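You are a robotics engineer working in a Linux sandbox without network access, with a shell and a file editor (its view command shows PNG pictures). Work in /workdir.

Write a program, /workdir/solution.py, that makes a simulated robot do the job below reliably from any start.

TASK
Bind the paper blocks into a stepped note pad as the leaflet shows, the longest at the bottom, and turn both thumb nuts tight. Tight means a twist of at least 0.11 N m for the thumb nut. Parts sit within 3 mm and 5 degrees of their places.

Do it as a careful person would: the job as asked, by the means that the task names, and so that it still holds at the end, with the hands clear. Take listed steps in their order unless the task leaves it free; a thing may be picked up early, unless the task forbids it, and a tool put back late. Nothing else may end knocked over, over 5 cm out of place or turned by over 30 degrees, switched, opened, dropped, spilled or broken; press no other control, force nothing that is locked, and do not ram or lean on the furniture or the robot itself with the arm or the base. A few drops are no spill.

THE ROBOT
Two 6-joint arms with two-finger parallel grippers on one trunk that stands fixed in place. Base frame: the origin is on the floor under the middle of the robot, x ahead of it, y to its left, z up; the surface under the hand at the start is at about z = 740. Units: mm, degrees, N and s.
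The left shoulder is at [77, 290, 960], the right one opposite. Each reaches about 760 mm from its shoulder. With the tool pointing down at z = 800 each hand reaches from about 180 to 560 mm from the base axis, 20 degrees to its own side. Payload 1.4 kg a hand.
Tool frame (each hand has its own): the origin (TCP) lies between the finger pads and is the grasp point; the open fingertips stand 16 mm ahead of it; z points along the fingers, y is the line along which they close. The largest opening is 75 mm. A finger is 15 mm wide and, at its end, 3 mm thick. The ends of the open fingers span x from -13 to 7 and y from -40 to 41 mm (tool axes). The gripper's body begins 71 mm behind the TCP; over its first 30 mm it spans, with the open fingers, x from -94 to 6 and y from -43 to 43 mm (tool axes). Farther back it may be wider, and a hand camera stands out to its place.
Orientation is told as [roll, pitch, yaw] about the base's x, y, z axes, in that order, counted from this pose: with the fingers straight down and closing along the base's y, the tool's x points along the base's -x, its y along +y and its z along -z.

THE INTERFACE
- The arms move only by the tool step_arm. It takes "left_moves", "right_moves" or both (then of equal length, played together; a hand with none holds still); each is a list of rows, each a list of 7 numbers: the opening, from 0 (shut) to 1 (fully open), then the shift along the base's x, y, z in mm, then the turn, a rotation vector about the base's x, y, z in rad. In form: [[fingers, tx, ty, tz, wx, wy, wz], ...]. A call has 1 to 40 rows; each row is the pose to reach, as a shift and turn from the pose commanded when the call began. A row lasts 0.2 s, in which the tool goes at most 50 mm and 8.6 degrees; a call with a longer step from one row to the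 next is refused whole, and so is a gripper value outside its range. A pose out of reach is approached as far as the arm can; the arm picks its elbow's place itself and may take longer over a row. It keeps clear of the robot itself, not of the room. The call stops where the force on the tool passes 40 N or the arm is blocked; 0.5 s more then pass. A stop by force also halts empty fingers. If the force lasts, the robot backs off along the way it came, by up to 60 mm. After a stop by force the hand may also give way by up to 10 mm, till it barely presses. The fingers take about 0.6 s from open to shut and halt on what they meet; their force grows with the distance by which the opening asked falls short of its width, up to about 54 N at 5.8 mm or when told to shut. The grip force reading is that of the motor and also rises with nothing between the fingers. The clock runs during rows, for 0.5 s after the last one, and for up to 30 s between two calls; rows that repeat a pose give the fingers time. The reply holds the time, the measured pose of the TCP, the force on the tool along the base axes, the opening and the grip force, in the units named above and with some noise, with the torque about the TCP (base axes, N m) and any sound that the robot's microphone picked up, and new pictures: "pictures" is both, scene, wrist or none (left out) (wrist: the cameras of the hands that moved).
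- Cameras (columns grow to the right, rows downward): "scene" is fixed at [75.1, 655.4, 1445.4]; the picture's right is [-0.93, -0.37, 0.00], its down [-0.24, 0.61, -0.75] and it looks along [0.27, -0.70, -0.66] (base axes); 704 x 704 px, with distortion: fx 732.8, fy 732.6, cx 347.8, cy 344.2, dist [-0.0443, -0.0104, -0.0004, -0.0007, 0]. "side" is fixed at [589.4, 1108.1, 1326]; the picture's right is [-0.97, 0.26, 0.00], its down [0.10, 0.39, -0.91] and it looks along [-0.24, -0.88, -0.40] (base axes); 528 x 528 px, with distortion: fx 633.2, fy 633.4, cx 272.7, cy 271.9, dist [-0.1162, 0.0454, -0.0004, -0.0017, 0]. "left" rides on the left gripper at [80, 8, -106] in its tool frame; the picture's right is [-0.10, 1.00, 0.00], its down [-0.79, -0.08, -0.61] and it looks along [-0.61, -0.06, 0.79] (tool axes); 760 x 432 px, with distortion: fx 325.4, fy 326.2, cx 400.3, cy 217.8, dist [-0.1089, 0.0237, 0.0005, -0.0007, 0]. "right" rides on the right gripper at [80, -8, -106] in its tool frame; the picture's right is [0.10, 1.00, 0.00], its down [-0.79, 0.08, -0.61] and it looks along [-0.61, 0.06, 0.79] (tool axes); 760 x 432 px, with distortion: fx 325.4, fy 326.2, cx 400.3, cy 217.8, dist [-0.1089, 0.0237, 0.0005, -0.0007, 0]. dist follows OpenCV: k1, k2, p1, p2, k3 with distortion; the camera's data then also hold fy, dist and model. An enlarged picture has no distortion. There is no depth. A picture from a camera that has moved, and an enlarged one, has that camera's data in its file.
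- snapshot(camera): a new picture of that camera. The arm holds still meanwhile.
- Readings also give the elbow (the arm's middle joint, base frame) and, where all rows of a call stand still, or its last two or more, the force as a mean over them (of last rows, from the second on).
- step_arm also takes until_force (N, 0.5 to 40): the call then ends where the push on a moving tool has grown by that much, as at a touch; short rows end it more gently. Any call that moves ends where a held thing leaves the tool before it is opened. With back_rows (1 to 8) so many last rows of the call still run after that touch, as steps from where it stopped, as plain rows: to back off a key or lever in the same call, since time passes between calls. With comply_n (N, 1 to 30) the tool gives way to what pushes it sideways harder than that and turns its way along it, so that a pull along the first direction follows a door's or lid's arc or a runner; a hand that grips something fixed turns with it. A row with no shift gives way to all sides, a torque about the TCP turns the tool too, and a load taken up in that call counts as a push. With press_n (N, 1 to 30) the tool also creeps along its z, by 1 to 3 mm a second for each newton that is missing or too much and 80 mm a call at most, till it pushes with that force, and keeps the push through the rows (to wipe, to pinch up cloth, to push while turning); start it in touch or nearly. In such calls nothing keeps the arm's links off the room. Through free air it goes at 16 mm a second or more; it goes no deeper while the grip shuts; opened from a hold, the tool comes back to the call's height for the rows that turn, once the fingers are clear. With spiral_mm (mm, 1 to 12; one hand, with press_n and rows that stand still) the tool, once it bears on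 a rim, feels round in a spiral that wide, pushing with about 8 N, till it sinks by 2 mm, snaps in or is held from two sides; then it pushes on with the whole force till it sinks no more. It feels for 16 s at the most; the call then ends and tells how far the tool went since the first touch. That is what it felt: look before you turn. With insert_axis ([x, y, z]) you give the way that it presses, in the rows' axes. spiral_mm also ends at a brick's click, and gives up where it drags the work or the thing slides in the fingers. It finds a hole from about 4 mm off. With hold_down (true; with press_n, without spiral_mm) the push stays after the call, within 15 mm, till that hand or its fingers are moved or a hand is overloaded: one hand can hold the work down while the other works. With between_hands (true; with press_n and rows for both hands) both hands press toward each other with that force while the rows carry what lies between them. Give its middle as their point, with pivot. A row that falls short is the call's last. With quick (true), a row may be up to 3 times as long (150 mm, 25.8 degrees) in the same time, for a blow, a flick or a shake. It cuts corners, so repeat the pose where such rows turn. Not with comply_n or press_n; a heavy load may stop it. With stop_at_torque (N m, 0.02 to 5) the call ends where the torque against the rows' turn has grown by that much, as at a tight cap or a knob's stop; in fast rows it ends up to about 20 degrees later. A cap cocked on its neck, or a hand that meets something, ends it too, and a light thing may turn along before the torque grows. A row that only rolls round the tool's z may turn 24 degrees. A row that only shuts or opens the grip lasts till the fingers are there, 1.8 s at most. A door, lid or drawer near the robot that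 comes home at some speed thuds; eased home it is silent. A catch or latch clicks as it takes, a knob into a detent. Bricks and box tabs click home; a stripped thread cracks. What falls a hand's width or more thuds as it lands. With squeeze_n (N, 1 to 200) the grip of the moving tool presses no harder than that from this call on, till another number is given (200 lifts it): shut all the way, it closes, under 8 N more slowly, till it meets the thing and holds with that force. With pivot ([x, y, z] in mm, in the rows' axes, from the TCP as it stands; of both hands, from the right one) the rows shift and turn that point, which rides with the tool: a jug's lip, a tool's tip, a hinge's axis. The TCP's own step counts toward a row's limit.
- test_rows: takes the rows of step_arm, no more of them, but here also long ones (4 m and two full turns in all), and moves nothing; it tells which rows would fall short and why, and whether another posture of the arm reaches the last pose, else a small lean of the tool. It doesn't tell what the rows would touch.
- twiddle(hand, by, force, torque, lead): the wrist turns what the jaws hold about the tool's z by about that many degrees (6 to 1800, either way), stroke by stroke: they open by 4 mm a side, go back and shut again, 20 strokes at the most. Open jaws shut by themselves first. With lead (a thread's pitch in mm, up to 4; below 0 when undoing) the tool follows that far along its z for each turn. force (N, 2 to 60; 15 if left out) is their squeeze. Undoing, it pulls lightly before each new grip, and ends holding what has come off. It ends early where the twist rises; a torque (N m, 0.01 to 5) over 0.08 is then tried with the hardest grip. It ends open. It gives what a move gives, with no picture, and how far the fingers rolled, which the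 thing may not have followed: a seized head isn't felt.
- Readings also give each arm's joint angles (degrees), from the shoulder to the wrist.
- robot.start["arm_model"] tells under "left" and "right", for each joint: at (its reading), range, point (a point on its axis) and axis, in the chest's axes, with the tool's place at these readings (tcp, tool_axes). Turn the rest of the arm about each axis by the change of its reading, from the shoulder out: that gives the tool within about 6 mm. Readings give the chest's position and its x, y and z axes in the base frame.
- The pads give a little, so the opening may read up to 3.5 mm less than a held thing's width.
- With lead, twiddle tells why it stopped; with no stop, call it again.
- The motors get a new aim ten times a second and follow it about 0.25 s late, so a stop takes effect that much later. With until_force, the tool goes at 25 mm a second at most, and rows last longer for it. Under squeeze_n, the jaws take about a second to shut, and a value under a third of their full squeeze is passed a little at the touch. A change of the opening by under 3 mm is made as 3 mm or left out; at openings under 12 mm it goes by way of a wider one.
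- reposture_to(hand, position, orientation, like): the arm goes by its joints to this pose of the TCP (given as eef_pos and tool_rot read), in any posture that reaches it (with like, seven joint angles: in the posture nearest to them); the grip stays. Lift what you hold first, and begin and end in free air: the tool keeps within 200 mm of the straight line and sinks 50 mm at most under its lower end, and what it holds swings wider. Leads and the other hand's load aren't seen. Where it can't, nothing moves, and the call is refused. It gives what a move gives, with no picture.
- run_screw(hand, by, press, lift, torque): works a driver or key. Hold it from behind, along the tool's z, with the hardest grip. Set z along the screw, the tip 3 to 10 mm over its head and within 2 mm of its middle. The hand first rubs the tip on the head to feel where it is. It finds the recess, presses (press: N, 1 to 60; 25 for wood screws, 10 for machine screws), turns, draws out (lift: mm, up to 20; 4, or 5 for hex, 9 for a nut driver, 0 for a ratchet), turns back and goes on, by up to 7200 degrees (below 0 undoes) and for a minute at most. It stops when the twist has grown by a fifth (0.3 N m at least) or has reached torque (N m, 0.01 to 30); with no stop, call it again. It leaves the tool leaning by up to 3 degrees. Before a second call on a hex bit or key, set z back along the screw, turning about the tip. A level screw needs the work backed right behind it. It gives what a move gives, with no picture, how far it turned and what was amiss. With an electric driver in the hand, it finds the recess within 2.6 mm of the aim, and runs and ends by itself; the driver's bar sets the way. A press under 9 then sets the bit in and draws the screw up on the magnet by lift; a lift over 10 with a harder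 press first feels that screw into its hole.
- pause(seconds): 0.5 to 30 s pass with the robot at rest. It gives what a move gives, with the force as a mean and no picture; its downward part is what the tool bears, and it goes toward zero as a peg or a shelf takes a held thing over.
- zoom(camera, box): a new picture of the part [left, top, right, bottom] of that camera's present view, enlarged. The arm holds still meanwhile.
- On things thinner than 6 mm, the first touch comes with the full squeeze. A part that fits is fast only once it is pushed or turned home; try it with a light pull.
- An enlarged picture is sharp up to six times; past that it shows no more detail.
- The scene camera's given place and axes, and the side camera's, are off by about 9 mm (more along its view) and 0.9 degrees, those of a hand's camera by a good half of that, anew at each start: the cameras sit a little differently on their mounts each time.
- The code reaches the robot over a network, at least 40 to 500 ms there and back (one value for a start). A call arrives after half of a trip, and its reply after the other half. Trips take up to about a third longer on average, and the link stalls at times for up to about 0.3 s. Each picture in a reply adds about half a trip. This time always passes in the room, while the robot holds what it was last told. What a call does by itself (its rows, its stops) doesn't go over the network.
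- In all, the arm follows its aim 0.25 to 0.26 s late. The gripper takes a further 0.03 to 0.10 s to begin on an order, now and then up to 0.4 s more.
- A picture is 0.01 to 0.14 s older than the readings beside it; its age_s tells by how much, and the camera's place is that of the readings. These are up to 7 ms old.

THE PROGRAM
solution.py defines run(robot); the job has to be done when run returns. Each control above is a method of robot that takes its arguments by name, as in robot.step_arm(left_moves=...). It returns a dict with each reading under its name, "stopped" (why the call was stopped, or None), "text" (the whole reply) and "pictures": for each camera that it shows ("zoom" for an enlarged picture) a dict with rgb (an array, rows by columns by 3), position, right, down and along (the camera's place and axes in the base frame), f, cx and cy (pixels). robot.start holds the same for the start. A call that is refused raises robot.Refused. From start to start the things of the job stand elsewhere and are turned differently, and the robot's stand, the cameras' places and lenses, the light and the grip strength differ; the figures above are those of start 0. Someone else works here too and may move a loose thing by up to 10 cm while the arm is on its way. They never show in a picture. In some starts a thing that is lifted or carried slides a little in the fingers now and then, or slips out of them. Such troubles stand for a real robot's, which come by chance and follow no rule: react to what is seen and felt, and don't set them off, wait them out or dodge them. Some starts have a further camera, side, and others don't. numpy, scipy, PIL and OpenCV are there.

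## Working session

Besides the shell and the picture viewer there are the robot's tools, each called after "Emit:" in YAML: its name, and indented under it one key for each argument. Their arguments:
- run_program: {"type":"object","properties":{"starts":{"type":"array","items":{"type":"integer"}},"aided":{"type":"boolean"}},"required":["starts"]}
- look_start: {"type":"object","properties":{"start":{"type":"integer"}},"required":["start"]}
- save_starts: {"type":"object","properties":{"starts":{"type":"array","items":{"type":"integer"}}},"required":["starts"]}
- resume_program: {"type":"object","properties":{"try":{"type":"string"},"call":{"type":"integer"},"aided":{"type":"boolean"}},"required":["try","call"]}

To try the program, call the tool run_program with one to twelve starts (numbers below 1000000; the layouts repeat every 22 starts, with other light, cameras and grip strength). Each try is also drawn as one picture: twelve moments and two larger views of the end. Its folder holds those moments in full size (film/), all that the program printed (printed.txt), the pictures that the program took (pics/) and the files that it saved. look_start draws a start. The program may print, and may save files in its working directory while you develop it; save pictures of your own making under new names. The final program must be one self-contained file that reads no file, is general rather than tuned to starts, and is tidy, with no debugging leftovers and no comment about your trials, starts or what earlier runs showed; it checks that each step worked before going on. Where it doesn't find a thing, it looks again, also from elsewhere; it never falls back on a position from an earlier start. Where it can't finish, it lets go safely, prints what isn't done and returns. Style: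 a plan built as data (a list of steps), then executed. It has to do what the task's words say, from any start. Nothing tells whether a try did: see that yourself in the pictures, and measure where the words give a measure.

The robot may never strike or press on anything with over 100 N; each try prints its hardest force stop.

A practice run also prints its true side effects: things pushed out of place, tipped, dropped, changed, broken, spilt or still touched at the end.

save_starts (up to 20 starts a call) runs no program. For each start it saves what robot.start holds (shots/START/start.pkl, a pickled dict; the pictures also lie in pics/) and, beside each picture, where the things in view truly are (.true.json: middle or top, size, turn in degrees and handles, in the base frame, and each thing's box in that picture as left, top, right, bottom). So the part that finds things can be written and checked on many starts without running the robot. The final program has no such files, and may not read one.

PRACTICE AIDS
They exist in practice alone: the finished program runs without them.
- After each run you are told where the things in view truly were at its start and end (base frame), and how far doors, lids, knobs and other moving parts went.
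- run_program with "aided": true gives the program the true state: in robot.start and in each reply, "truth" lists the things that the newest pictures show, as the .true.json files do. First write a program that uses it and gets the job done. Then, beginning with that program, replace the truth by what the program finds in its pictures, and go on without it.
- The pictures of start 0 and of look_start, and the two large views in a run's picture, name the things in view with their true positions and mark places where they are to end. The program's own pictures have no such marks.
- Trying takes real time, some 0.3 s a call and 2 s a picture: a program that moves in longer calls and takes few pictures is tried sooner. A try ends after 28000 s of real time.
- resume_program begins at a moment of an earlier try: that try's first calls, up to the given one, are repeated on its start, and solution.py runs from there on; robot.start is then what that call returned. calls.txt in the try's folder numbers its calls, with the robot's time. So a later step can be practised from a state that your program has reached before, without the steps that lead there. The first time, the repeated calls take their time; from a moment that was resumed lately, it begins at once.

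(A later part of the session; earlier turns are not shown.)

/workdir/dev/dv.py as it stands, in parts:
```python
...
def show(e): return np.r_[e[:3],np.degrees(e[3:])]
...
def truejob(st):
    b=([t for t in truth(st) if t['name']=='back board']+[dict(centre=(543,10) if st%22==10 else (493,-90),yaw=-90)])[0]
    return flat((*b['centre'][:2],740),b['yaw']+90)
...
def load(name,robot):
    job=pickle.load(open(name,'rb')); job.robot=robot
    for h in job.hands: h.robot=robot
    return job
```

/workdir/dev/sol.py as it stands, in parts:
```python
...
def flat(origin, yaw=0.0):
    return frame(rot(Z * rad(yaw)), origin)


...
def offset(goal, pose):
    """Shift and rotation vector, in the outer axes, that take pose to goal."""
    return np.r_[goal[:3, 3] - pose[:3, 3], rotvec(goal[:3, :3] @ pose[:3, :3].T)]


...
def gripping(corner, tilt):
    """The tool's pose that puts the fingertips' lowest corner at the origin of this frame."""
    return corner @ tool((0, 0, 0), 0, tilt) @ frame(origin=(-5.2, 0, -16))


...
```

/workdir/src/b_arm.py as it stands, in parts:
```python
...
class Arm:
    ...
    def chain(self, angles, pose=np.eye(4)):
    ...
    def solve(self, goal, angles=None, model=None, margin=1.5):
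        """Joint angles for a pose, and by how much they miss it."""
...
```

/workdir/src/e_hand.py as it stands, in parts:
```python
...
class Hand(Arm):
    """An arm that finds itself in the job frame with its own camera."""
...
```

```bash
cd /workdir; cat src/f_parts.py src/h_job.py dev/dv.py dev/build.py dev/mont.py
```

```text
# ---------------------------------------------------------------- the parts
# A part's frame: origin in the middle of its underside, x toward its holes, z up.

HOLE_RADIUS, HOLE_INSET, WIDTH = 3.25, 10.5, 56
NUT_RADIUS, NUT_HEIGHT = 8, 15
PLATES = [          # name, length, thickness
    ("purple paper block", 134, 3), ("blue paper block", 126, 3), ("teal paper block", 118, 3),
    ("green paper block", 110, 3), ("yellow paper block", 102, 3), ("orange paper block", 94, 3),
    ("red paper block", 86, 3), ("pink paper block", 78, 3), ("front cover", 70, 2), ("binding bar", 22, 5)]


class Plate:
    """A paper block, the cover or the bar: a flat box with two holes."""

    def __init__(self, name, length, thickness):
        self.name, self.length, self.thickness = name, length, thickness
        self.box = (-length / 2, length / 2, -WIDTH / 2, WIDTH / 2, 0, thickness)
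        self.two_way = length < WIDTH           # the bar has its holes along its middle
        self.holes = X * (0 if self.two_way else length / 2 - HOLE_INSET)
        self.pose = None

    def edges(self, eye):
        rims = [ring(self.holes + (0, y, self.thickness), HOLE_RADIUS, 12) for y in (POST_Y, -POST_Y)]
        edges = np.vstack([box_edges(self.box, 1.5)] + rims)
        return edges[~hidden(edges[:, :3], eye, self.box)]

    def grips(self):
        """Ways to hold it: cost, place of the fingertips' lowest corner, heading, width."""
        if self.two_way:
            return [(cost + dear, flat((0, 0, 0), yaw) @ flat((-2.5, 0, -depth)), width)
                    for dear, yaw, width in ((0, 0, WIDTH), (0, 180, WIDTH), (30, 90, self.length), (30, -90, self.length))
                    for cost, depth in ((0, 2), (2, -0.7), (25, -2))]
        return [(cost + 0.25 * abs(x + 4) + 0.5 * max(0, x - self.holes[0] + 25), flat((x, 0, -depth)), WIDTH)
                for x in np.arange(-28, 21, 4.0) if x > 8 - self.length / 2
                for cost, depth in ((0, 4.5), (25, 1.5), (50, -0.5))]


class Nut:
    """A thumb nut."""
    name, two_way, holes = "thumb nut", False, np.zeros(3)
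    box = (-NUT_RADIUS, NUT_RADIUS, -NUT_RADIUS, NUT_RADIUS, 0, NUT_HEIGHT)

    def __init__(self):
        self.pose = None

    def edges(self, eye):
        foot = ring(np.zeros(3), NUT_RADIUS, 48)
        foot = foot[((eye - foot[:, :3]) * foot[:, :3]).sum(1) > 0]
        return np.vstack([foot, ring(Z * NUT_HEIGHT, NUT_RADIUS, 48), flanks(np.zeros(3), NUT_RADIUS, 1, NUT_HEIGHT - 1, eye, 1)])


def fit_part(part, views, pose, prior, widths=(3, 2, 1.5, 1), expected=None):
    """Fit a part's pose to views. Returns the pose and the share of its edges that were found."""
    sights = [(view, part.edges(apply(inv(pose), view.pose[:3, 3]))) for view in views]
    pose, _, share = fit_edges(sights, pose, prior, widths, expected)
    return pose, share


# ---------------------------------------------------------------- room for the hand

LEAFLET_FOOT, LEAFLET_LEAN, WALL = 101.5, rad(27), -470
HAND_CORNERS = corners((-94, 6, -56, 56, -101, -60))
TIP_POINTS = np.array([np.array(a) + (np.array(b) - a) * part for part in (0, 0.15, 0.3, 0.6, 1) for a, b in (
    ((5.2, 0, 16), (5, 0, -12)), ((5.2, 3, 16), (5, 8.5, -12)), ((0, 0, 16), (-10, 0, -12)), ((0, 3, 16), (-10, 7, -12)),
    ((-5.7, 0, 16), (-28, 0, -10)), ((-5.7, 3, 16), (-28, 4, -10)))])


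def gripping(corner, tilt):
    """The tool's pose that puts the fingertips' lowest corner at the origin of this frame."""
    return corner @ tool((0, 0, 0), 0, tilt) @ frame(origin=(-5.2, 0, -16))


def pokes(points, things, side, above):
    """Whether a point comes within these margins of a thing, given as (pose, box)."""
    for pose, box in things:
        local = apply(inv(pose), points)
        if ((local > np.array(box[0::2]) - side) & (local < np.array(box[1::2]) + (side, side, above))).all(1).any():
            return True
    return False


def has_room(hand, pose, openings, things):
    """Whether the fingers, at these openings, the gripper and its camera are clear of the things and the room."""
    tips = apply(pose, np.vstack([finger(TIP_POINTS, opening, way) for opening in openings for way in (1, -1)]))
    body, camera = apply(pose, HAND_CORNERS), apply(pose, hand.mount[None, :3, 3])
    everything = np.vstack([tips, body, camera])
    if (everything[:, 0] - LEAFLET_FOOT - everything[:, 2] * np.tan(LEAFLET_LEAN) > -15).any():
        return False
    if tips[:, 2].min() < 0.2 or camera[0, 2] < 28 or everything[:, 1].min() < WALL:
        return False
    return not (pokes(tips, things, 1.5, 0.2) or pokes(body, things, 5, 5) or pokes(camera, things, 25, 22))


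def reaches(hand, poses):
    """Whether the arm reaches all these poses with a bent elbow and some play in each joint."""
    angles = hand.rest
    for pose in poses:
        angles, miss = hand.solve(pose, angles, margin=4)
        if miss > 0.5 or angles[2] < 28:
            return False
    return True


FIXTURES = [(np.eye(4), box) for box in JIG_BOXES + [(*MAT, 0, MAT_TOP)]
            + [(POST_X - 3, POST_X + 3, y - 3, y + 3, 0, POST_TOP) for y in (POST_Y, -POST_Y)]]
TILTS = range(12, 49, 3)


def open_for(width):
    return min(width + 12, 75)


def choose_grip(hands, part, targets, things):
    """The best hand and hold that take the part from where it lies to the targets, or None.

    Returns the hand, the tool's pose in the part's frame, the width held and the targets as turned for it.
    """
    options = sorted(((cost + tilt + 3 * max(tilt - 36, 0), tilt, k) for k, (cost, _, _) in enumerate(part.grips())
                      for tilt in TILTS))
    grips = part.grips()
    hands = sorted(hands, key=lambda hand: hand.way * -part.pose[1, 3])
    turns = [np.eye(4), flat((0, 0, 0), 180)][:1 + part.two_way]
    for _, tilt, k in options:
        grip, width = gripping(grips[k][1], tilt), grips[k][2]
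        pose = part.pose @ grip
        if all(has_room(hands[0], shifted(pose, Z * lift), (width, open_for(width)), things) for lift in (0, 8)):
            for hand in hands:
                if reaches(hand, [pose, shifted(pose, Z * 45)]):
                    for turn in turns:
                        if reaches(hand, [target @ turn @ grip for target in targets]):
                            return hand, grip, width, [target @ turn for target in targets]
    return None


# ---------------------------------------------------------------- the job

CLEAR_HEIGHT = 85           # a hand whose TCP is this high passes over the posts and all else
PLATE_SQUEEZE, NUT_SQUEEZE = 10, 20


class Job:
    def __init__(self, robot):
        self.robot, self.hands, self.busy = robot, [], None
        self.plates = {row[0]: Plate(*row) for row in PLATES}
        self.nuts, self.level = [Nut(), Nut()], BOARD[5]

    def things(self, but=None):
        return [(part.pose, part.box) for part in [*self.plates.values(), *self.nuts]
                if part is not but and part.pose is not None]

    def park(self, hand):
        self.travel(hand, hand.to_job @ tool((250, 20 + 320 * hand.way, 970)))
        self.busy = None

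    def travel(self, hand, goal, **options):
        """Go to a pose over the top of everything, with the other hand out of the way."""
        if self.busy not in (None, hand):
            self.park(self.busy)
        self.busy = hand
        stops = [shifted(pose, Z * (CLEAR_HEIGHT - pose[2, 3])) for pose in (hand.pose, goal) if pose[2, 3] < CLEAR_HEIGHT]
        reply = hand.go(*stops, goal, **options)
        if reply["stopped"]:
            raise Trouble(f"the {hand.name} arm was stopped on its way: {reply['stopped']}")

    def inspect(self, hand, part, hold):
        """See where the hand is and how the part sits in it. Returns the part's pose in the tool's frame."""
        shot, pose = hand.snapshot(), hand.pose @ hold
        close = hand.enlarge(hand.view_of(shot), apply(pose, corners((-30, 12, -30, 30, 0, 4)) + part.holes), 25)
        views, share = hand.locate([shot, close], self.things(part) + [(pose, part.box)])
        pose, seen = fit_part(part, views, hand.pose @ hold, spread_of((3, 1.5, 3), (2, 3, 1.5)), (5, 4, 3, 2, 1.5, 1))
        LOG("inspect", part, views, pose, "%.2f %.2f" % (share, seen), "slip", offset(inv(hand.pose @ hold) @ pose, np.eye(4)),
            "at", np.r_[apply(pose, part.holes), rotvec(pose[:3, :3])])
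        part.pose = pose
        return inv(hand.pose) @ pose

    def take(self, part, targets, squeeze):
        """Pick a part up in a hold that reaches the targets. Returns the hand, the hold and the targets."""
        choice = choose_grip(self.hands, part, targets, FIXTURES + self.things(part))
        if choice is None:
            raise Trouble(f"no hand can take the {part.name}")
        hand, grip, width, targets = choice
        self.travel(hand, shifted(part.pose @ grip, Z * 40), grip=open_for(width) / 75)
        views, share = hand.locate([hand.snapshot()], self.things())
        pose, seen = fit_part(part, views, part.pose, spread_of((3, 3, 1), (1, 1, 3)), (5, 4, 3, 2, 1.5, 1))
        LOG("hover", part, views, pose, hand.name, 180 - lean_of(grip), "%.2f %.2f" % (share, seen), offset(pose, part.pose))
        part.pose = pose
        goal = pose @ grip
        hand.go(shifted(goal, Z * 5))
        hand.settle(shifted(goal, Z * 4), within=(0.8, 0.8, 2))
        hand.settle(goal, within=(1.2, 1.0, 0.6), degrees=2)
        hold = inv(hand.pose) @ pose
        hand.fingers(0, squeeze_n=squeeze)
        LOG("grip", None, None, None, hand.opening, offset(goal, hand.pose))
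        hand.go(shifted(hand.pose, Z * 30))
        return hand, hold, targets

    def thread(self, part):
        """Put a plate over the posts and down on the stack."""
        seat = flat(np.array([POST_X, 0, self.level]) - part.holes)
        hand, hold, (seat, _) = self.take(part, [seat, shifted(seat, Z * (POST_TOP + 12 - self.level))], PLATE_SQUEEZE)

        def goal(height):
            return shifted(seat, Z * (height - self.level)) @ inv(hold)

        self.travel(hand, goal(POST_TOP + 12))
        hold = self.inspect(hand, part, hold)
        for _ in range(5):
            hand.settle(goal(POST_TOP + 4), apply(hold, part.holes), (0.35, 0.35, 1.2))
            hold = self.inspect(hand, part, hold)
            if norm(apply(part.pose, part.holes)[:2] - (POST_X, 0)) < 0.6:
                break
        hand.nudge(apply(hold, part.holes), np.array([POST_X, 0, POST_TOP - 5.5]), 1.5, free=False)
        hold = self.inspect(hand, part, hold)
        tips = -apply(inv(hold), (5.2, 0, 16))[2]
        low = self.level + max(tips + 1.5, 0.5)
        if low < POST_TOP - 7:
            hand.go(goal(low), step=5, free=False)
        hand.fingers(open_for(WIDTH))
        hand.go(shifted(hand.pose, Z * 50))
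        part.pose = seat
        views, share = hand.locate([hand.snapshot()], self.things())
        pose, seen = fit_part(part, views, seat, spread_of(1.5, 1.5))
        LOG("placed", part, views, pose, "%.2f %.2f" % (share, seen), offset(pose, seat))
        self.level += part.thickness
import sys,os,time,pickle,json,glob
sys.path.insert(0,'/workdir/dev')
from sol import *
from mont import mont
np.set_printoptions(precision=2,suppress=True,linewidth=170)
def show(e): return np.r_[e[:3],np.degrees(e[3:])]
def truth(st):
    th={}
    for f in glob.glob(f'/workdir/shots/{st%22}/pics/*.true.json'):
        for t in json.load(open(f))['things']: th[(t['name'],tuple(t['centre']))]=t
    return list(th.values())
def truejob(st):
    b=([t for t in truth(st) if t['name']=='back board']+[dict(centre=(543,10) if st%22==10 else (493,-90),yaw=-90)])[0]
    return flat((*b['centre'][:2],740),b['yaw']+90)
def draw(view,edges,pose=np.eye(4),sc=1,im=None,col=(0,255,0),mask=False):
    if im is None:
        im=(255*(view.rgb[...,::-1]/255.)**.75).astype(np.uint8)
        if mask: im[view.free==0,2]=90
        im=cv2.resize(im,None,fx=sc,fy=sc,interpolation=cv2.INTER_CUBIC)
    p=view.project(apply(pose,edges[:,:3])); ok=view.shows(p)
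    for q in p[ok]:
        x,y=np.round((q+.5)*sc-.5).astype(int); im[y:y+1+(sc>1),x:x+1+(sc>1)]=col
    return im
NAMES=[('purple paper block',134,3),('blue paper block',126,3),('teal paper block',118,3),('green paper block',110,3),('yellow paper block',102,3),('orange paper block',94,3),('red paper block',86,3),('pink paper block',78,3),('front cover',70,2),('binding bar',22,5)]
def trueparts(st):
    J=inv(truejob(st)); out=[]
    for n,l,t in NAMES:
        p=Plate(n,l,t); T=([x for x in truth(st) if x['name']==n]+[None])[0]
        if T is None: continue
        p.pose=J@flat((*T['centre'][:2],754 if l>30 else max(740.85,T['centre'][2]-2.5)),T['yaw']+90); out.append(p)
    return out
def calib(robot,st):
    job=truejob(st); L,R=Hand(robot,'left',job),Hand(robot,'right',job)
    for h,s in ((R,-1),(L,1)):
        h.go(tool((-100,s*120,170),0,10)); sh=h.snapshot()
        f=h.find_fingers(sh); v,share=h.locate([sh],rough=True)
        h.go(tool((-60,s*60,110),-s*20,25)); v,share2=h.locate([h.snapshot()]); print(h.name,'fingers %.2f jig %.2f %.2f'%(f,share,share2))
        h.go(tool((-100,s*120,170),0,10),tool((-200,s*270,200)))
    return L,R
def keep(name,*objs):
    rb=[o.robot for o in objs if hasattr(o,'robot')]
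    for o in objs:
        if hasattr(o,'robot'): o.robot=None; o.reply=None
    pickle.dump(objs,open(name,'wb'))
    for o in objs:
        if hasattr(o,'robot'): o.robot=rb[0]
class Rec:
    """records replies (without pixels) for offline replay"""
    def __init__(s,robot):
        s.robot=robot; s.start=robot.start; s.Refused=robot.Refused; s.f=open('rec.pkl','wb'); pickle.dump(robot.start,s.f)
    def __getattr__(s,name):
        def call(**k):
            try: r=getattr(s.robot,name)(**k)
            except s.Refused as e:
                pickle.dump((name,k,str(e)),s.f); s.f.flush(); raise
            q=dict(r); q['pictures']={c:{**p,'rgb':int(p['rgb'][::7,::7].sum())} for c,p in r.get('pictures',{}).items()}
            pickle.dump((name,k,q),s.f); s.f.flush(); return r
        return call
class End(Exception): pass
class Replay:
    class Refused(Exception): pass
    def __init__(s,d):
        s.d=d=sorted(glob.glob(f'/workdir/runs/{d}*'),key=len)[0]; f=open(d+'/rec.pkl','rb'); s.start=pickle.load(f); s.log=[]; s.i=0
        try:
            while 1: s.log.append(pickle.load(f))
        except EOFError: pass
        s.files=[x for x in sorted(glob.glob(d+'/pics/*.png'),key=lambda x:int(os.path.basename(x).split('_')[0])) if not os.path.basename(x).startswith('000_')]
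        s.map={}; k=0
        for i,(n,a,r) in enumerate(s.log):
            if isinstance(r,dict):
                for c in r['pictures']:
                    while k<len(s.files) and not s.files[k].endswith('_'+c+'.png'): k+=1
                    if k<len(s.files): s.map[i,c]=s.files[k]; k+=1
    def get(s,i):
        n,a,r=s.log[i]; r=dict(r); r['pictures']={c:{**p,'rgb':cv2.imread(s.map[i,c])[...,::-1].copy()} for c,p in r['pictures'].items()}
        for c,p in r['pictures'].items(): assert int(p['rgb'][::7,::7].sum())==s.log[i][2]['pictures'][c]['rgb']
        return r
    def __getattr__(s,name):
        def call(**k):
            if s.i>=len(s.log) or s.log[s.i][0]!=name: raise End(f'{s.i}: {name}')
            s.i+=1
            if isinstance(s.log[s.i-1][2],str): raise s.Refused(s.log[s.i-1][2])
            return s.get(s.i-1)
        return call
import sol
NPIC=[0]
def LOG(tag,part=None,views=None,pose=None,*a):
    f=lambda x:(np.array2string(show(x) if x.shape==(6,) else x,precision=1,suppress_small=True) if isinstance(x,np.ndarray) else '%.2f'%x if isinstance(x,float) else str(x))
    n=''
    if views is not None and SAVE[0]:
        NPIC[0]+=1; n='#%d'%NPIC[0]; os.makedirs('dbg',exist_ok=True)
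        ims=[draw(v,part.edges(apply(inv(pose),v.pose[:3,3])),pose) if pose is not None else v.rgb[...,::-1] for v in views]
        mont(ims,cols=len(ims),out='dbg/%03d.jpg'%NPIC[0])
    line=' '.join([tag,n,part.name[:6] if part else '']+[f(x) for x in a])
    if QUIET[0]: open('log.txt','a').write(line+'\n')
    else: print(line)
SAVE=[True]; QUIET=[True]
sol.LOG=LOG
def startno(): return int(os.getcwd().split('start')[-1].split('_')[0])
def dump(job,name):
    rb=job.robot; job.robot=None; rs=[h.reply for h in job.hands]
    for h in job.hands: h.robot=None; h.reply=None
    pickle.dump(job,open(name,'wb')); job.robot=rb
    for h,r in zip(job.hands,rs): h.robot=rb; h.reply=r
def load(name,robot):
    job=pickle.load(open(name,'rb')); job.robot=robot
    for h in job.hands: h.robot=robot
    return job
import glob,sys
src=''.join(open(f).read() for f in sorted(glob.glob('/workdir/src/[a-z]_*.py')))
open('/workdir/dev/sol.py','w').write(src)
if len(sys.argv)>1: open('/workdir/solution.py','w').write(src)
import cv2,sys,numpy as np
def mont(ims,cols=2,out='/workdir/pics/z.png',scale=1.0):
    ims=[cv2.imread(f) if isinstance(f,str) else f for f in ims]
    if scale!=1: ims=[cv2.resize(i,None,fx=scale,fy=scale,interpolation=cv2.INTER_AREA) for i in ims]
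    h=max(i.shape[0] for i in ims); w=max(i.shape[1] for i in ims)
    rows=-(-len(ims)//cols); M=np.zeros((rows*h,cols*w,3),np.uint8)
    for k,i in enumerate(ims): M[k//cols*h:k//cols*h+i.shape[0],k%cols*w:k%cols*w+i.shape[1]]=i if i.ndim==3 else i[...,None]
    cv2.imwrite(out,M)
if __name__=='__main__':
    d=sys.argv[1]; mont([f'{d}/pics/{n}.png' for n in sys.argv[2:]])
```

```bash
cd /workdir; ls shots/1/pics; cat shots/1/pics/000_scene.true.json | head -c 2500
```

```text
000_left.json
000_left.png
000_left.true.json
000_right.json
000_right.png
000_right.true.json
000_scene.json
000_scene.png
000_scene.true.json
000_side.json
000_side.png
000_side.true.json
{"time_s": 0.0, "things": [{"name": "purple paper block", "centre": [522.0, 113.0, 755.0], "size": [56.0, 134.0, 3.0], "yaw": -89.0, "tilt": 0, "foot_top_z": [754.0, 757.0], "box": [427, 379, 508, 489]}, {"name": "blue paper block", "centre": [526.0, -175.0, 755.0], "size": [56.0, 126.0, 3.0], "yaw": -91.0, "tilt": 0, "foot_top_z": [754.0, 757.0], "box": [228, 470, 303, 578]}, {"name": "teal paper block", "centre": [530.0, -95.0, 755.0], "size": [56.0, 118.0, 3.0], "yaw": -89.0, "tilt": 0, "foot_top_z": [754.0, 757.0], "box": [286, 452, 362, 553]}, {"name": "green paper block", "centre": [534.0, 196.0, 755.0], "size": [56.0, 110.0, 3.0], "yaw": -91.0, "tilt": 0, "foot_top_z": [754.0, 757.0], "box": [491, 372, 564, 464]}, {"name": "yellow paper block", "centre": [538.0, -259.0, 755.0], "size": [56.0, 102.0, 3.0], "yaw": -89.0, "tilt": 0, "foot_top_z": [754.0, 757.0], "box": [175, 512, 244, 604]}, {"name": "orange paper block", "centre": [385.0, 115.0, 755.0], "size": [56.0, 94.0, 3.0], "yaw": -91.0, "tilt": 0, "foot_top_z": [754.0, 757.0], "box": [393, 301, 458, 380]}, {"name": "red paper block", "centre": [389.0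, -176.0, 755.0], "size": [56.0, 86.0, 3.0], "yaw": -89.0, "tilt": 0, "foot_top_z": [754.0, 757.0], "box": [196, 393, 258, 465]}, {"name": "pink paper block", "centre": [551.0, 287.0, 755.0], "size": [56.0, 78.0, 3.0], "yaw": -91.0, "tilt": 0, "foot_top_z": [754.0, 757.0], "box": [563, 368, 626, 438]}, {"name": "front cover", "centre": [397.0, 196.0, 755.0], "size": [56.0, 70.0, 2.0], "yaw": -89.0, "tilt": 0, "foot_top_z": [754.0, 756.0], "box": [454, 298, 513, 356]}, {"name": "binding bar", "centre": [361.0, -16.0, 742.0], "size": [56.0, 22.0, 5.0], "yaw": -143.0, "tilt": 0, "foot_top_z": [740.0, 745.0], "box": [308, 345, 352, 380]}, {"name": "thumb nut", "centre": [315.0, 48.0, 747.0], "size": [16.0, 16.0, 15.0], "yaw": -88.0, "tilt": 0, "foot_top_z": [740.0, 755.0], "box": [354, 307, 366, 320]}, {"name": "thumb nut", "centre": [301.0, -56.0, 747.0], "size": [16.0, 16.0, 15.0], "yaw": -61.0, "tilt": 0, "foot_top_z": [740.0, 755.0], "box": [280, 327, 292, 340]}, {"name": "green tape roll", "centre": [455.0, 400.0, 747.0], "size": [48.0, 48.0, 15.0], "yaw": -90.0, "tilt": 0, "foot_top_z": [740.0, 755.0], "box": [615, 289, 654, 326]}, {"name": "back board", "centre": [493.0, 10.0, 763.0], "size": [60.0, 144.0, 46.0], "yaw": -90.0, "tilt": 0, "foot_top_z": [740.0, 786.0], "box": [344, 387, 429, 504]}, {"name": "blue tape roll", "centre": [390.0, 475.0
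```

View /workdir/start0/pics/000_scene.png

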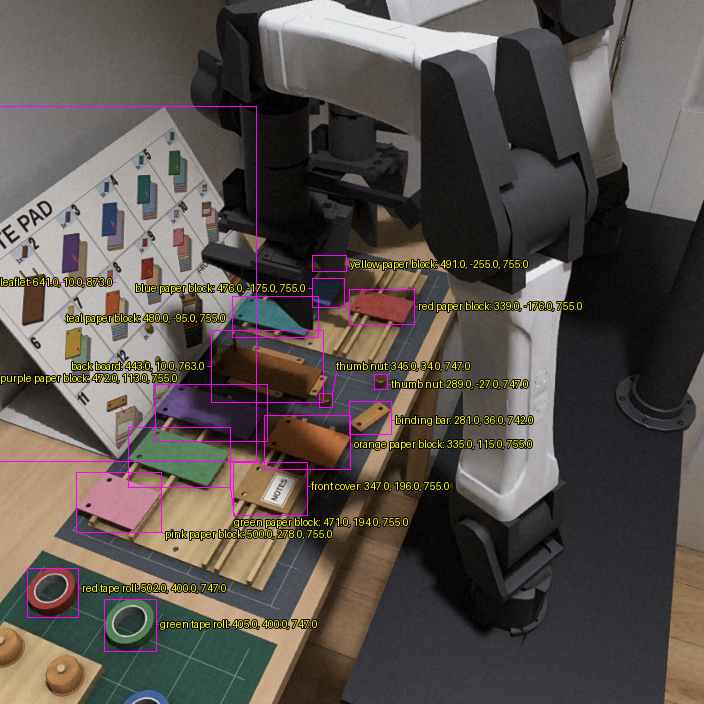

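View /workdir/start0/pics/000_right.png

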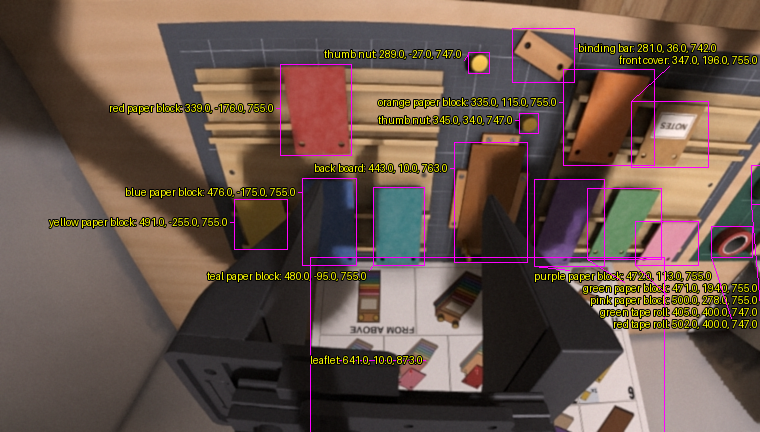

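```bash
cd /workdir; cat > dev/n1.py <<'E'
from dv import *
class R: pass
r=R(); r.start=pickle.load(open('/workdir/shots/1/start.pkl','rb'))
h=Hand(r,'left',truejob(1))
log=pickle.load(open('/workdir/runs/018_start1/log.pkl','rb'))
for t,a,m0,m,tau in log:
    print('%-8s q3 %.1f'%(t,m[2]),'lag',a-m,'cart',show(offset(h.chain(m)[0],h.chain(a)[0])),'late',show(offset(h.chain(m)[0],h.chain(m0)[0]))[:3])
E
cd dev; python3 n1.py
```

```text
arrive   q3 67.2 lag [-0.08  0.16  0.71 -0.89  0.38 -0.26] cart [-0.64 -2.    4.11 -0.4   0.22  0.01] late [ 0.   0.1 -0.1]
zig0.01  q3 67.3 lag [-0.06  0.17  0.62 -0.8   0.39 -0.25] cart [-0.64 -1.8   3.81 -0.4   0.22  0.01] late [-0.   0.1 -0.1]
zig0.01  q3 67.3 lag [-0.02  0.13  0.65 -0.78  0.41 -0.21] cart [-0.34 -1.6   3.6  -0.4   0.22  0.01] late [ 0.2  0.1 -0.1]
zig0.3   q3 67.6 lag [ 0.02  0.08  0.33 -0.29  0.41 -0.05] cart [ 0.06 -1.3   2.01 -0.4   0.12 -0.09] late [0. 0. 0.]
zig0.3   q3 67.5 lag [ 0.01  0.02  0.45 -0.41  0.32 -0.07] cart [ 0.16 -1.2   2.   -0.31  0.12 -0.05] late [ 0.  0. -0.]
zig1     q3 67.0 lag [ 0.04 -0.33  0.97 -0.57  0.33 -0.05] cart [ 1.26 -1.7   1.5  -0.31  0.12 -0.05] late [ 0.4  0.5 -0.5]
zig1     q3 67.2 lag [ 0.09 -0.26  0.77 -0.52  0.4  -0.03] cart [ 0.86 -1.1   1.11 -0.31  0.22 -0.05] late [0. 0. 0.]
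x+1      q3 67.2 lag [ 0.02 -0.05  0.39 -0.37  0.38 -0.09] cart [-0.14 -1.1   1.11 -0.31  0.22 -0.05] late [0. 0. 0.]
x+1      q3 66.9 lag [-0.    0.06  0.28 -0.28  0.31 -0.09] cart [-0.14 -1.1   1.61 -0.31  0.12 -0.05] late [0.1 0.  0.1]
x+1      q3 66.5 lag [ 0.    0.15  0.28 -0.25  0.31 -0.14] cart [ 0.16 -1.3   2.41 -0.4   0.02  0.  ] late [ 0.1 -0.   0. ]
x+1      q3 65.9 lag [ 0.09  0.19  0.49 -0.31  0.24 -0.01] cart [ 1.47 -0.91  3.91 -0.4  -0.18  0.  ] late [ 0.1 -0.   0.2]
x+1      q3 65.6 lag [ 0.01  0.16  0.43 -0.24  0.21 -0.08] cart [ 1.07 -1.41  3.41 -0.4  -0.18  0.  ] late [0.1 0.  0.2]
x+1      q3 65.7 lag [ 0.07  0.39 -0.01 -0.01  0.23 -0.03] cart [ 0.67 -0.51  3.31 -0.4  -0.18  0.  ] late [-0.   0.1 -0.1]
x+1      q3 65.5 lag [ 0.07  0.35 -0.26  0.14  0.2  -0.07] cart [ 0.07 -0.01  1.81 -0.31 -0.08  0.05] late [0.1 0.1 0.1]
x+1      q3 64.5 lag [ 0.07  0.02  0.41 -0.12  0.15 -0.05] cart [ 1.48 -0.82  2.21 -0.31 -0.18  0.05] late [ 0.2  0.4 -0.4]
x-1      q3 64.5 lag [ 0.05 -0.16  0.76 -0.29  0.14 -0.06] cart [ 1.98 -1.32  2.21 -0.31 -0.18  0.05] late [ 0.  -0.  -0.1]
x-1      q3 64.7 lag [ 0.07 -0.28  0.99 -0.37  0.19  0.05] cart [ 2.48 -1.52  2.31 -0.31 -0.18 -0.05] late [-0.1  0.1 -0.1]
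x-1      q3 65.3 lag [ 0.09 -0.54  0.8  -0.61  0.25  0.07] cart [ 0.38 -0.02 -1.29  0.05  0.42 -0.06] late [-0.1  0.1 -0.3]
x-1      q3 65.3 lag [ 0.16 -0.75  1.19 -0.77  0.27  0.13] cart [ 1.38 -0.03 -1.29  0.05  0.42 -0.06] late [-0.  0.  0.]
x-1      q3 65.9 lag [ 0.07 -0.8   0.96 -0.73  0.3   0.08] cart [-0.02 -0.23 -2.88  0.14  0.62 -0.12] late [-0.1  0.1 -0. ]
x-1      q3 66.2 lag [ 0.15 -0.89  1.04 -0.83  0.3   0.12] cart [ 0.18  0.57 -3.38  0.22  0.72 -0.07] late [ 0.   0.2 -0.1]
x-1      q3 66.9 lag [ 0.25 -0.71  0.71 -0.65  0.34  0.22] cart [ 0.19  1.67 -3.38  0.22  0.72 -0.07] late [-0.1 -0.  -0.2]
x-1      q3 67.6 lag [ 0.19 -0.64  0.39 -0.53  0.32  0.22] cart [-0.91  1.86 -4.28  0.31  0.82 -0.12] late [-0.1  0.3 -0.5]
x+1slow  q3 67.2 lag [ 0.1  -0.51  0.36 -0.55  0.28  0.07] cart [-1.21  1.06 -3.28  0.22  0.72 -0.07] late [-0.1 -0.   0.1]
x+1slow  q3 67.3 lag [ 0.03 -0.15 -0.06 -0.22  0.32  0.08] cart [-1.61  0.46 -1.98  0.05  0.52 -0.16] late [-0.6 -0.5  0.5]
x+1slow  q3 66.8 lag [ 0.18 -0.11  0.03 -0.21  0.33  0.07] cart [-0.41  1.26 -1.18 -0.04  0.42 -0.01] late [ 0.1 -0.   0.1]
x+1slow  q3 66.1 lag [ 0.09  0.08  0.31 -0.22  0.3   0.02] cart [ 0.7  -0.55  2.02 -0.31  0.02 -0.05] late [-0.1 -0.  -0.3]
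x+1slow  q3 66.0 lag [ 0.08  0.22  0.06 -0.14  0.25 -0.09] cart [ 0.2  -0.25  2.02 -0.31  0.02  0.05] late [ 0. -0. -0.]
x+1slow  q3 65.3 lag [-0.06  0.09  0.36 -0.26  0.15 -0.19] cart [ 0.3  -1.55  2.42 -0.31 -0.08  0.05] late [ 0.  0. -0.]
arrive   q3 31.7 lag [ 0.02  0.72  0.36  0.09 -0.4  -0.14] cart [ 3.63 -0.81  8.1  -0.34 -1.2   0.24] late [-0.2  0.3 -0.3]
zig0.01  q3 32.1 lag [ 0.03  0.82 -0.01  0.27 -0.35 -0.14] cart [ 3.23 -0.61  7.3  -0.34 -1.1   0.24] late [-0.1 -0.1 -0.3]
zig0.01  q3 32.3 lag [ 0.07  0.8  -0.17  0.32 -0.37 -0.13] cart [ 3.03 -0.01  6.4  -0.24 -1.    0.27] late [ 0.1  0.3 -0.4]
zig0.3   q3 32.1 lag [-0.04 -0.06  0.02 -0.08 -0.38 -0.18] cart [ 0.03  0.69 -0.5   0.34 -0.1   0.21] late [0.2 0.1 0.3]
zig0.3   q3 32.3 lag [ 0.04  0.13 -0.26  0.15 -0.33 -0.08] cart [ 0.63  1.09  0.    0.24 -0.2   0.18] late [ 0.  -0.   0.1]
zig1     q3 31.6 lag [ 0.02 -0.41  0.53 -0.24 -0.37 -0.12] cart [ 0.83  0.89 -1.3   0.34 -0.1   0.21] late [ 0.6 -0.1  0.7]
zig1     q3 32.1 lag [ 0.03 -0.13 -0.01  0.02 -0.37 -0.11] cart [ 0.53  1.19 -1.2   0.34 -0.1   0.21] late [0.2 0.2 0.1]
x+1      q3 29.3 lag [-0.04 -0.63  1.6  -0.73 -0.37 -0.13] cart [ 1.83 -0.41  1.6   0.15 -0.4   0.16] late [-0.   0.1  0. ]
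x+1      q3 29.4 lag [-0.07  0.02  0.29 -0.09 -0.4  -0.26] cart [ 0.93 -0.21  1.5   0.15 -0.4   0.26] late [-0.1  0.  -0.1]
x+1      q3 26.6 lag [-0.09 -0.59  1.71 -0.9  -0.4  -0.27] cart [ 1.33 -0.61  2.4   0.15 -0.4   0.26] late [ 0.3 -0.7  1.1]
x+1      q3 24.8 lag [-0.1  -0.6   1.98 -1.11 -0.32 -0.28] cart [ 1.13 -0.91  3.5   0.05 -0.4   0.24] late [ 0.2 -0.1  0.5]
x+1      q3 24.3 lag [-0.04 -0.27  0.83 -0.48 -0.42 -0.25] cart [ 0.83  0.29  1.3   0.24 -0.3   0.28] late [ 0.9 -0.4  0.8]
x+1      q3 20.5 lag [-0.1  -1.24  2.62 -1.51 -0.39 -0.24] cart [ 0.23 -0.11  0.5   0.34 -0.1   0.21] late [0.  0.1 0. ]
x+1      q3 20.1 lag [-0.13 -0.19  0.46 -0.49 -0.35 -0.28] cart [-0.88  0.09  0.3   0.34  0.    0.21] late [-0.11  0.11 -0.2 ]
x+1      q3 17.8 lag [-0.08  1.13 -1.91  0.77 -0.38 -0.3 ] cart [-0.36  0.38  1.7   0.24 -0.2   0.28] late [ 0.1 -0.   0.2]
x-1      q3 20.8 lag [-0.04 -0.35 -0.24 -0.04 -0.42 -0.23] cart [-1.07  1.58 -4.2   0.63  0.3   0.27] late [-0.8  0.3 -1.4]
x-1      q3 25.0 lag [ 0.07  0.48 -1.9   0.86 -0.32 -0.12] cart [-1.06  2.48 -4.2   0.54  0.3   0.25] late [ 0.5 -0.2  0.6]
x-1      q3 25.5 lag [ 0.08 -0.25 -0.36  0.14 -0.37 -0.1 ] cart [-0.16  2.18 -3.9   0.54  0.2   0.25] late [ 0.1 -0.1  0. ]
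x-1      q3 28.0 lag [ 0.12  0.07 -1.17  0.77 -0.33 -0.05] cart [ 0.24  2.28 -4.6   0.44  0.1   0.23] late [ 0.1 -0.1  0.2]
x-1      q3 28.1 lag [ 0.1  -0.32  0.24  0.1  -0.32 -0.02] cart [ 1.54  1.18 -1.7   0.24 -0.2   0.18] late [ 0.5 -1.6  1.8]
x-1      q3 29.4 lag [ 0.16 -0.45  0.28 -0.02 -0.29  0.01] cart [ 1.24  1.98 -2.7   0.34  0.    0.21] late [-0.  0. -0.]
x-1      q3 31.2 lag [ 0.2  -0.24 -0.26  0.11 -0.24  0.12] cart [ 0.44  2.88 -3.3   0.44  0.2   0.13] late [-0.7 -0.5 -0.8]
x-1      q3 31.1 lag [ 0.2  -0.86  1.01 -0.54 -0.24  0.12] cart [ 1.14  2.38 -3.1   0.44  0.2   0.13] late [-0.1 -0.2  0.1]
x+1slow  q3 29.2 lag [ 0.05 -0.8   1.74 -0.78 -0.3  -0.05] cart [ 2.14  0.18  0.7   0.15 -0.3   0.16] late [ 0.  -0.  -0.1]
x+1slow  q3 29.8 lag [ 0.02  0.01 -0.08  0.09 -0.34 -0.1 ] cart [ 0.74  0.88 -0.3   0.24 -0.2   0.18] late [-0.   0.  -0.1]
x+1slow  q3 28.5 lag [ 0.06  0.03 -0.19  0.02 -0.22 -0.08] cart [ 0.14  1.28 -0.6   0.24  0.    0.18] late [0. 0. 0.]
x+1slow  q3 26.2 lag [ 0.02 -0.21  0.64 -0.37 -0.27 -0.19] cart [ 0.84  0.48  1.    0.15 -0.2   0.26] late [ 0.  -0.  -0.1]
x+1slow  q3 23.8 lag [-0.01 -0.7   1.3  -0.82 -0.34 -0.26] cart [ 0.23  0.68 -0.5   0.34  0.    0.31] late [0. 0. 0.]
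x+1slow  q3 21.8 lag [-0.08 -0.58  1.36 -0.87 -0.32 -0.31] cart [ 0.03 -0.02  0.8   0.24 -0.1   0.28] late [ 0.  -0.  -0.1]
```

```bash
cd /workdir; cat > dev/n2.py <<'E'
from dv import *
class R: pass
for st in (0,15,1,2,3,4,7,10,14):
    r=R(); r.start=pickle.load(open(f'/workdir/shots/{st}/start.pkl','rb'))
    for nm in ('left','right'):
        h=Hand(r,nm,truejob(st)); s=''
        for x,z in ((0,30),(25,40),(57,40)):
            s+=' | x%d:'%x
            for t in (15,24,33,42):
                a,m=h.solve(gripping(flat((x,0,z)),t),h.rest); s+=' %3d'%(a[2] if m<.5 else -1)
        s+=' | nut best yaw:'
        for t in (15,24,33,42):
            o=[]
            for yaw in range(-90,91,10):
                a,m=h.solve(gripping(flat((59,-20*h.way,42),yaw),t),h.rest); o.append(a[2] if m<.5 else -1)
            o=np.array(o); s+=' %3d@%3d(%3d)'%(o.max(),-90+10*o.argmax(),10*(o>35).sum())
        print(st,nm[0],s)
E
cd dev; python3 n2.py
```

```text
0 l  | x0:  72  85  96 106 | x25:  61  77  89 100 | x57:  44  65  80  92 | nut best yaw:  34@-40(  0)  64@-40(130)  82@-40(140)  96@-40(140)
0 r  | x0:  66  80  91 101 | x25:  54  71  84  95 | x57:  32  59  75  87 | nut best yaw:  -1@-90(  0)  57@ 40(120)  77@ 40(130)  92@ 40(130)
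15 l  | x0:  55  71  83  93 | x25:  39  61  76  87 | x57:  -1  46  65  79 | nut best yaw:  -1@-90(  0)  45@-40( 70)  69@-40(110)  85@-40(120)
15 r  | x0:  79  92 103 112 | x25:  70  84  96 106 | x57:  56  74  87  99 | nut best yaw:  49@ 30(140)  72@ 30(150)  88@ 30(150) 101@ 30(150)
1 l  | x0:  50  69  83  94 | x25:  27  58  74  87 | x57:  -1  38  62  78 | nut best yaw:  -1@-90(  0)  34@-30(  0)  63@-30(100)  81@-30(120)
1 r  | x0:  40  63  78  89 | x25:  -1  50  69  82 | x57:  -1  20  55  72 | nut best yaw:  -1@-90(  0)  -1@-90(  0)  57@ 30( 90)  76@ 30(120)
2 l  | x0:  -1  51  68  81 | x25:  -1  33  58  74 | x57:  -1  -1  42  63 | nut best yaw:  -1@-90(  0)  -1@-90(  0)  46@-40( 60)  69@-40(100)
2 r  | x0:  60  77  90 101 | x25:  45  67  82  94 | x57:  -1  51  71  85 | nut best yaw:  -1@-90(  0)  48@ 30( 90)  71@ 30(130)  87@ 30(130)
3 l  | x0:  -1  -1  -1  -1 | x25:  -1  -1  -1  -1 | x57:  -1  -1  -1  -1 | nut best yaw:  -1@-90(  0)  -1@-90(  0)  -1@-90(  0)  -1@-90(  0)
3 r  | x0: 100 109 117 124 | x25:  94 103 112 120 | x57:  85  96 106 115 | nut best yaw:  81@ 40(170)  96@ 40(170) 109@ 40(160) 120@ 40(150)
4 l  | x0:  35  62  78  91 | x25:  -1  47  68  83 | x57:  -1  -1  53  72 | nut best yaw:  -1@-90(  0)  -1@-90(  0)  52@-30( 80)  72@-30(100)
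4 r  | x0:  -1  -1  35  58 | x25:  -1  -1  -1  46 | x57:  -1  -1  -1  -1 | nut best yaw:  -1@-90(  0)  -1@-90(  0)  -1@-90(  0)  32@ 40(  0)
7 l  | x0:  65  81  94 105 | x25:  52  72  86  98 | x57:  21  57  75  89 | nut best yaw:  -1@-90(  0)  55@-30(110)  75@-30(130)  90@-30(140)
7 r  | x0:  -1  40  61  75 | x25:  -1  -1  50  67 | x57:  -1  -1  25  55 | nut best yaw:  -1@-90(  0)  -1@-90(  0)  35@ 40( 10)  63@ 40( 90)
10 l  | x0:  -1  45  66  80 | x25:  -1  -1  54  71 | x57:  -1  -1  30  58 | nut best yaw:  -1@-90(  0)  -1@-90(  0)  31@-30(  0)  61@-30( 90)
10 r  | x0:  -1  33  59  75 | x25:  -1  -1  45  66 | x57:  -1  -1  -1  51 | nut best yaw:  -1@-90(  0)  -1@-90(  0)  -1@-90(  0)  55@ 30( 70)
14 l  | x0:  -1  -1  47  64 | x25:  -1  -1  28  55 | x57:  -1  -1  -1  38 | nut best yaw:  -1@-90(  0)  -1@-90(  0)  -1@-90(  0)  52@-40( 70)
14 r  | x0:  72  87  99 110 | x25:  60  78  92 103 | x57:  40  65  81  94 | nut best yaw:  30@ 30(  0)  62@ 30(140)  81@ 30(140)  95@ 30(150)
```

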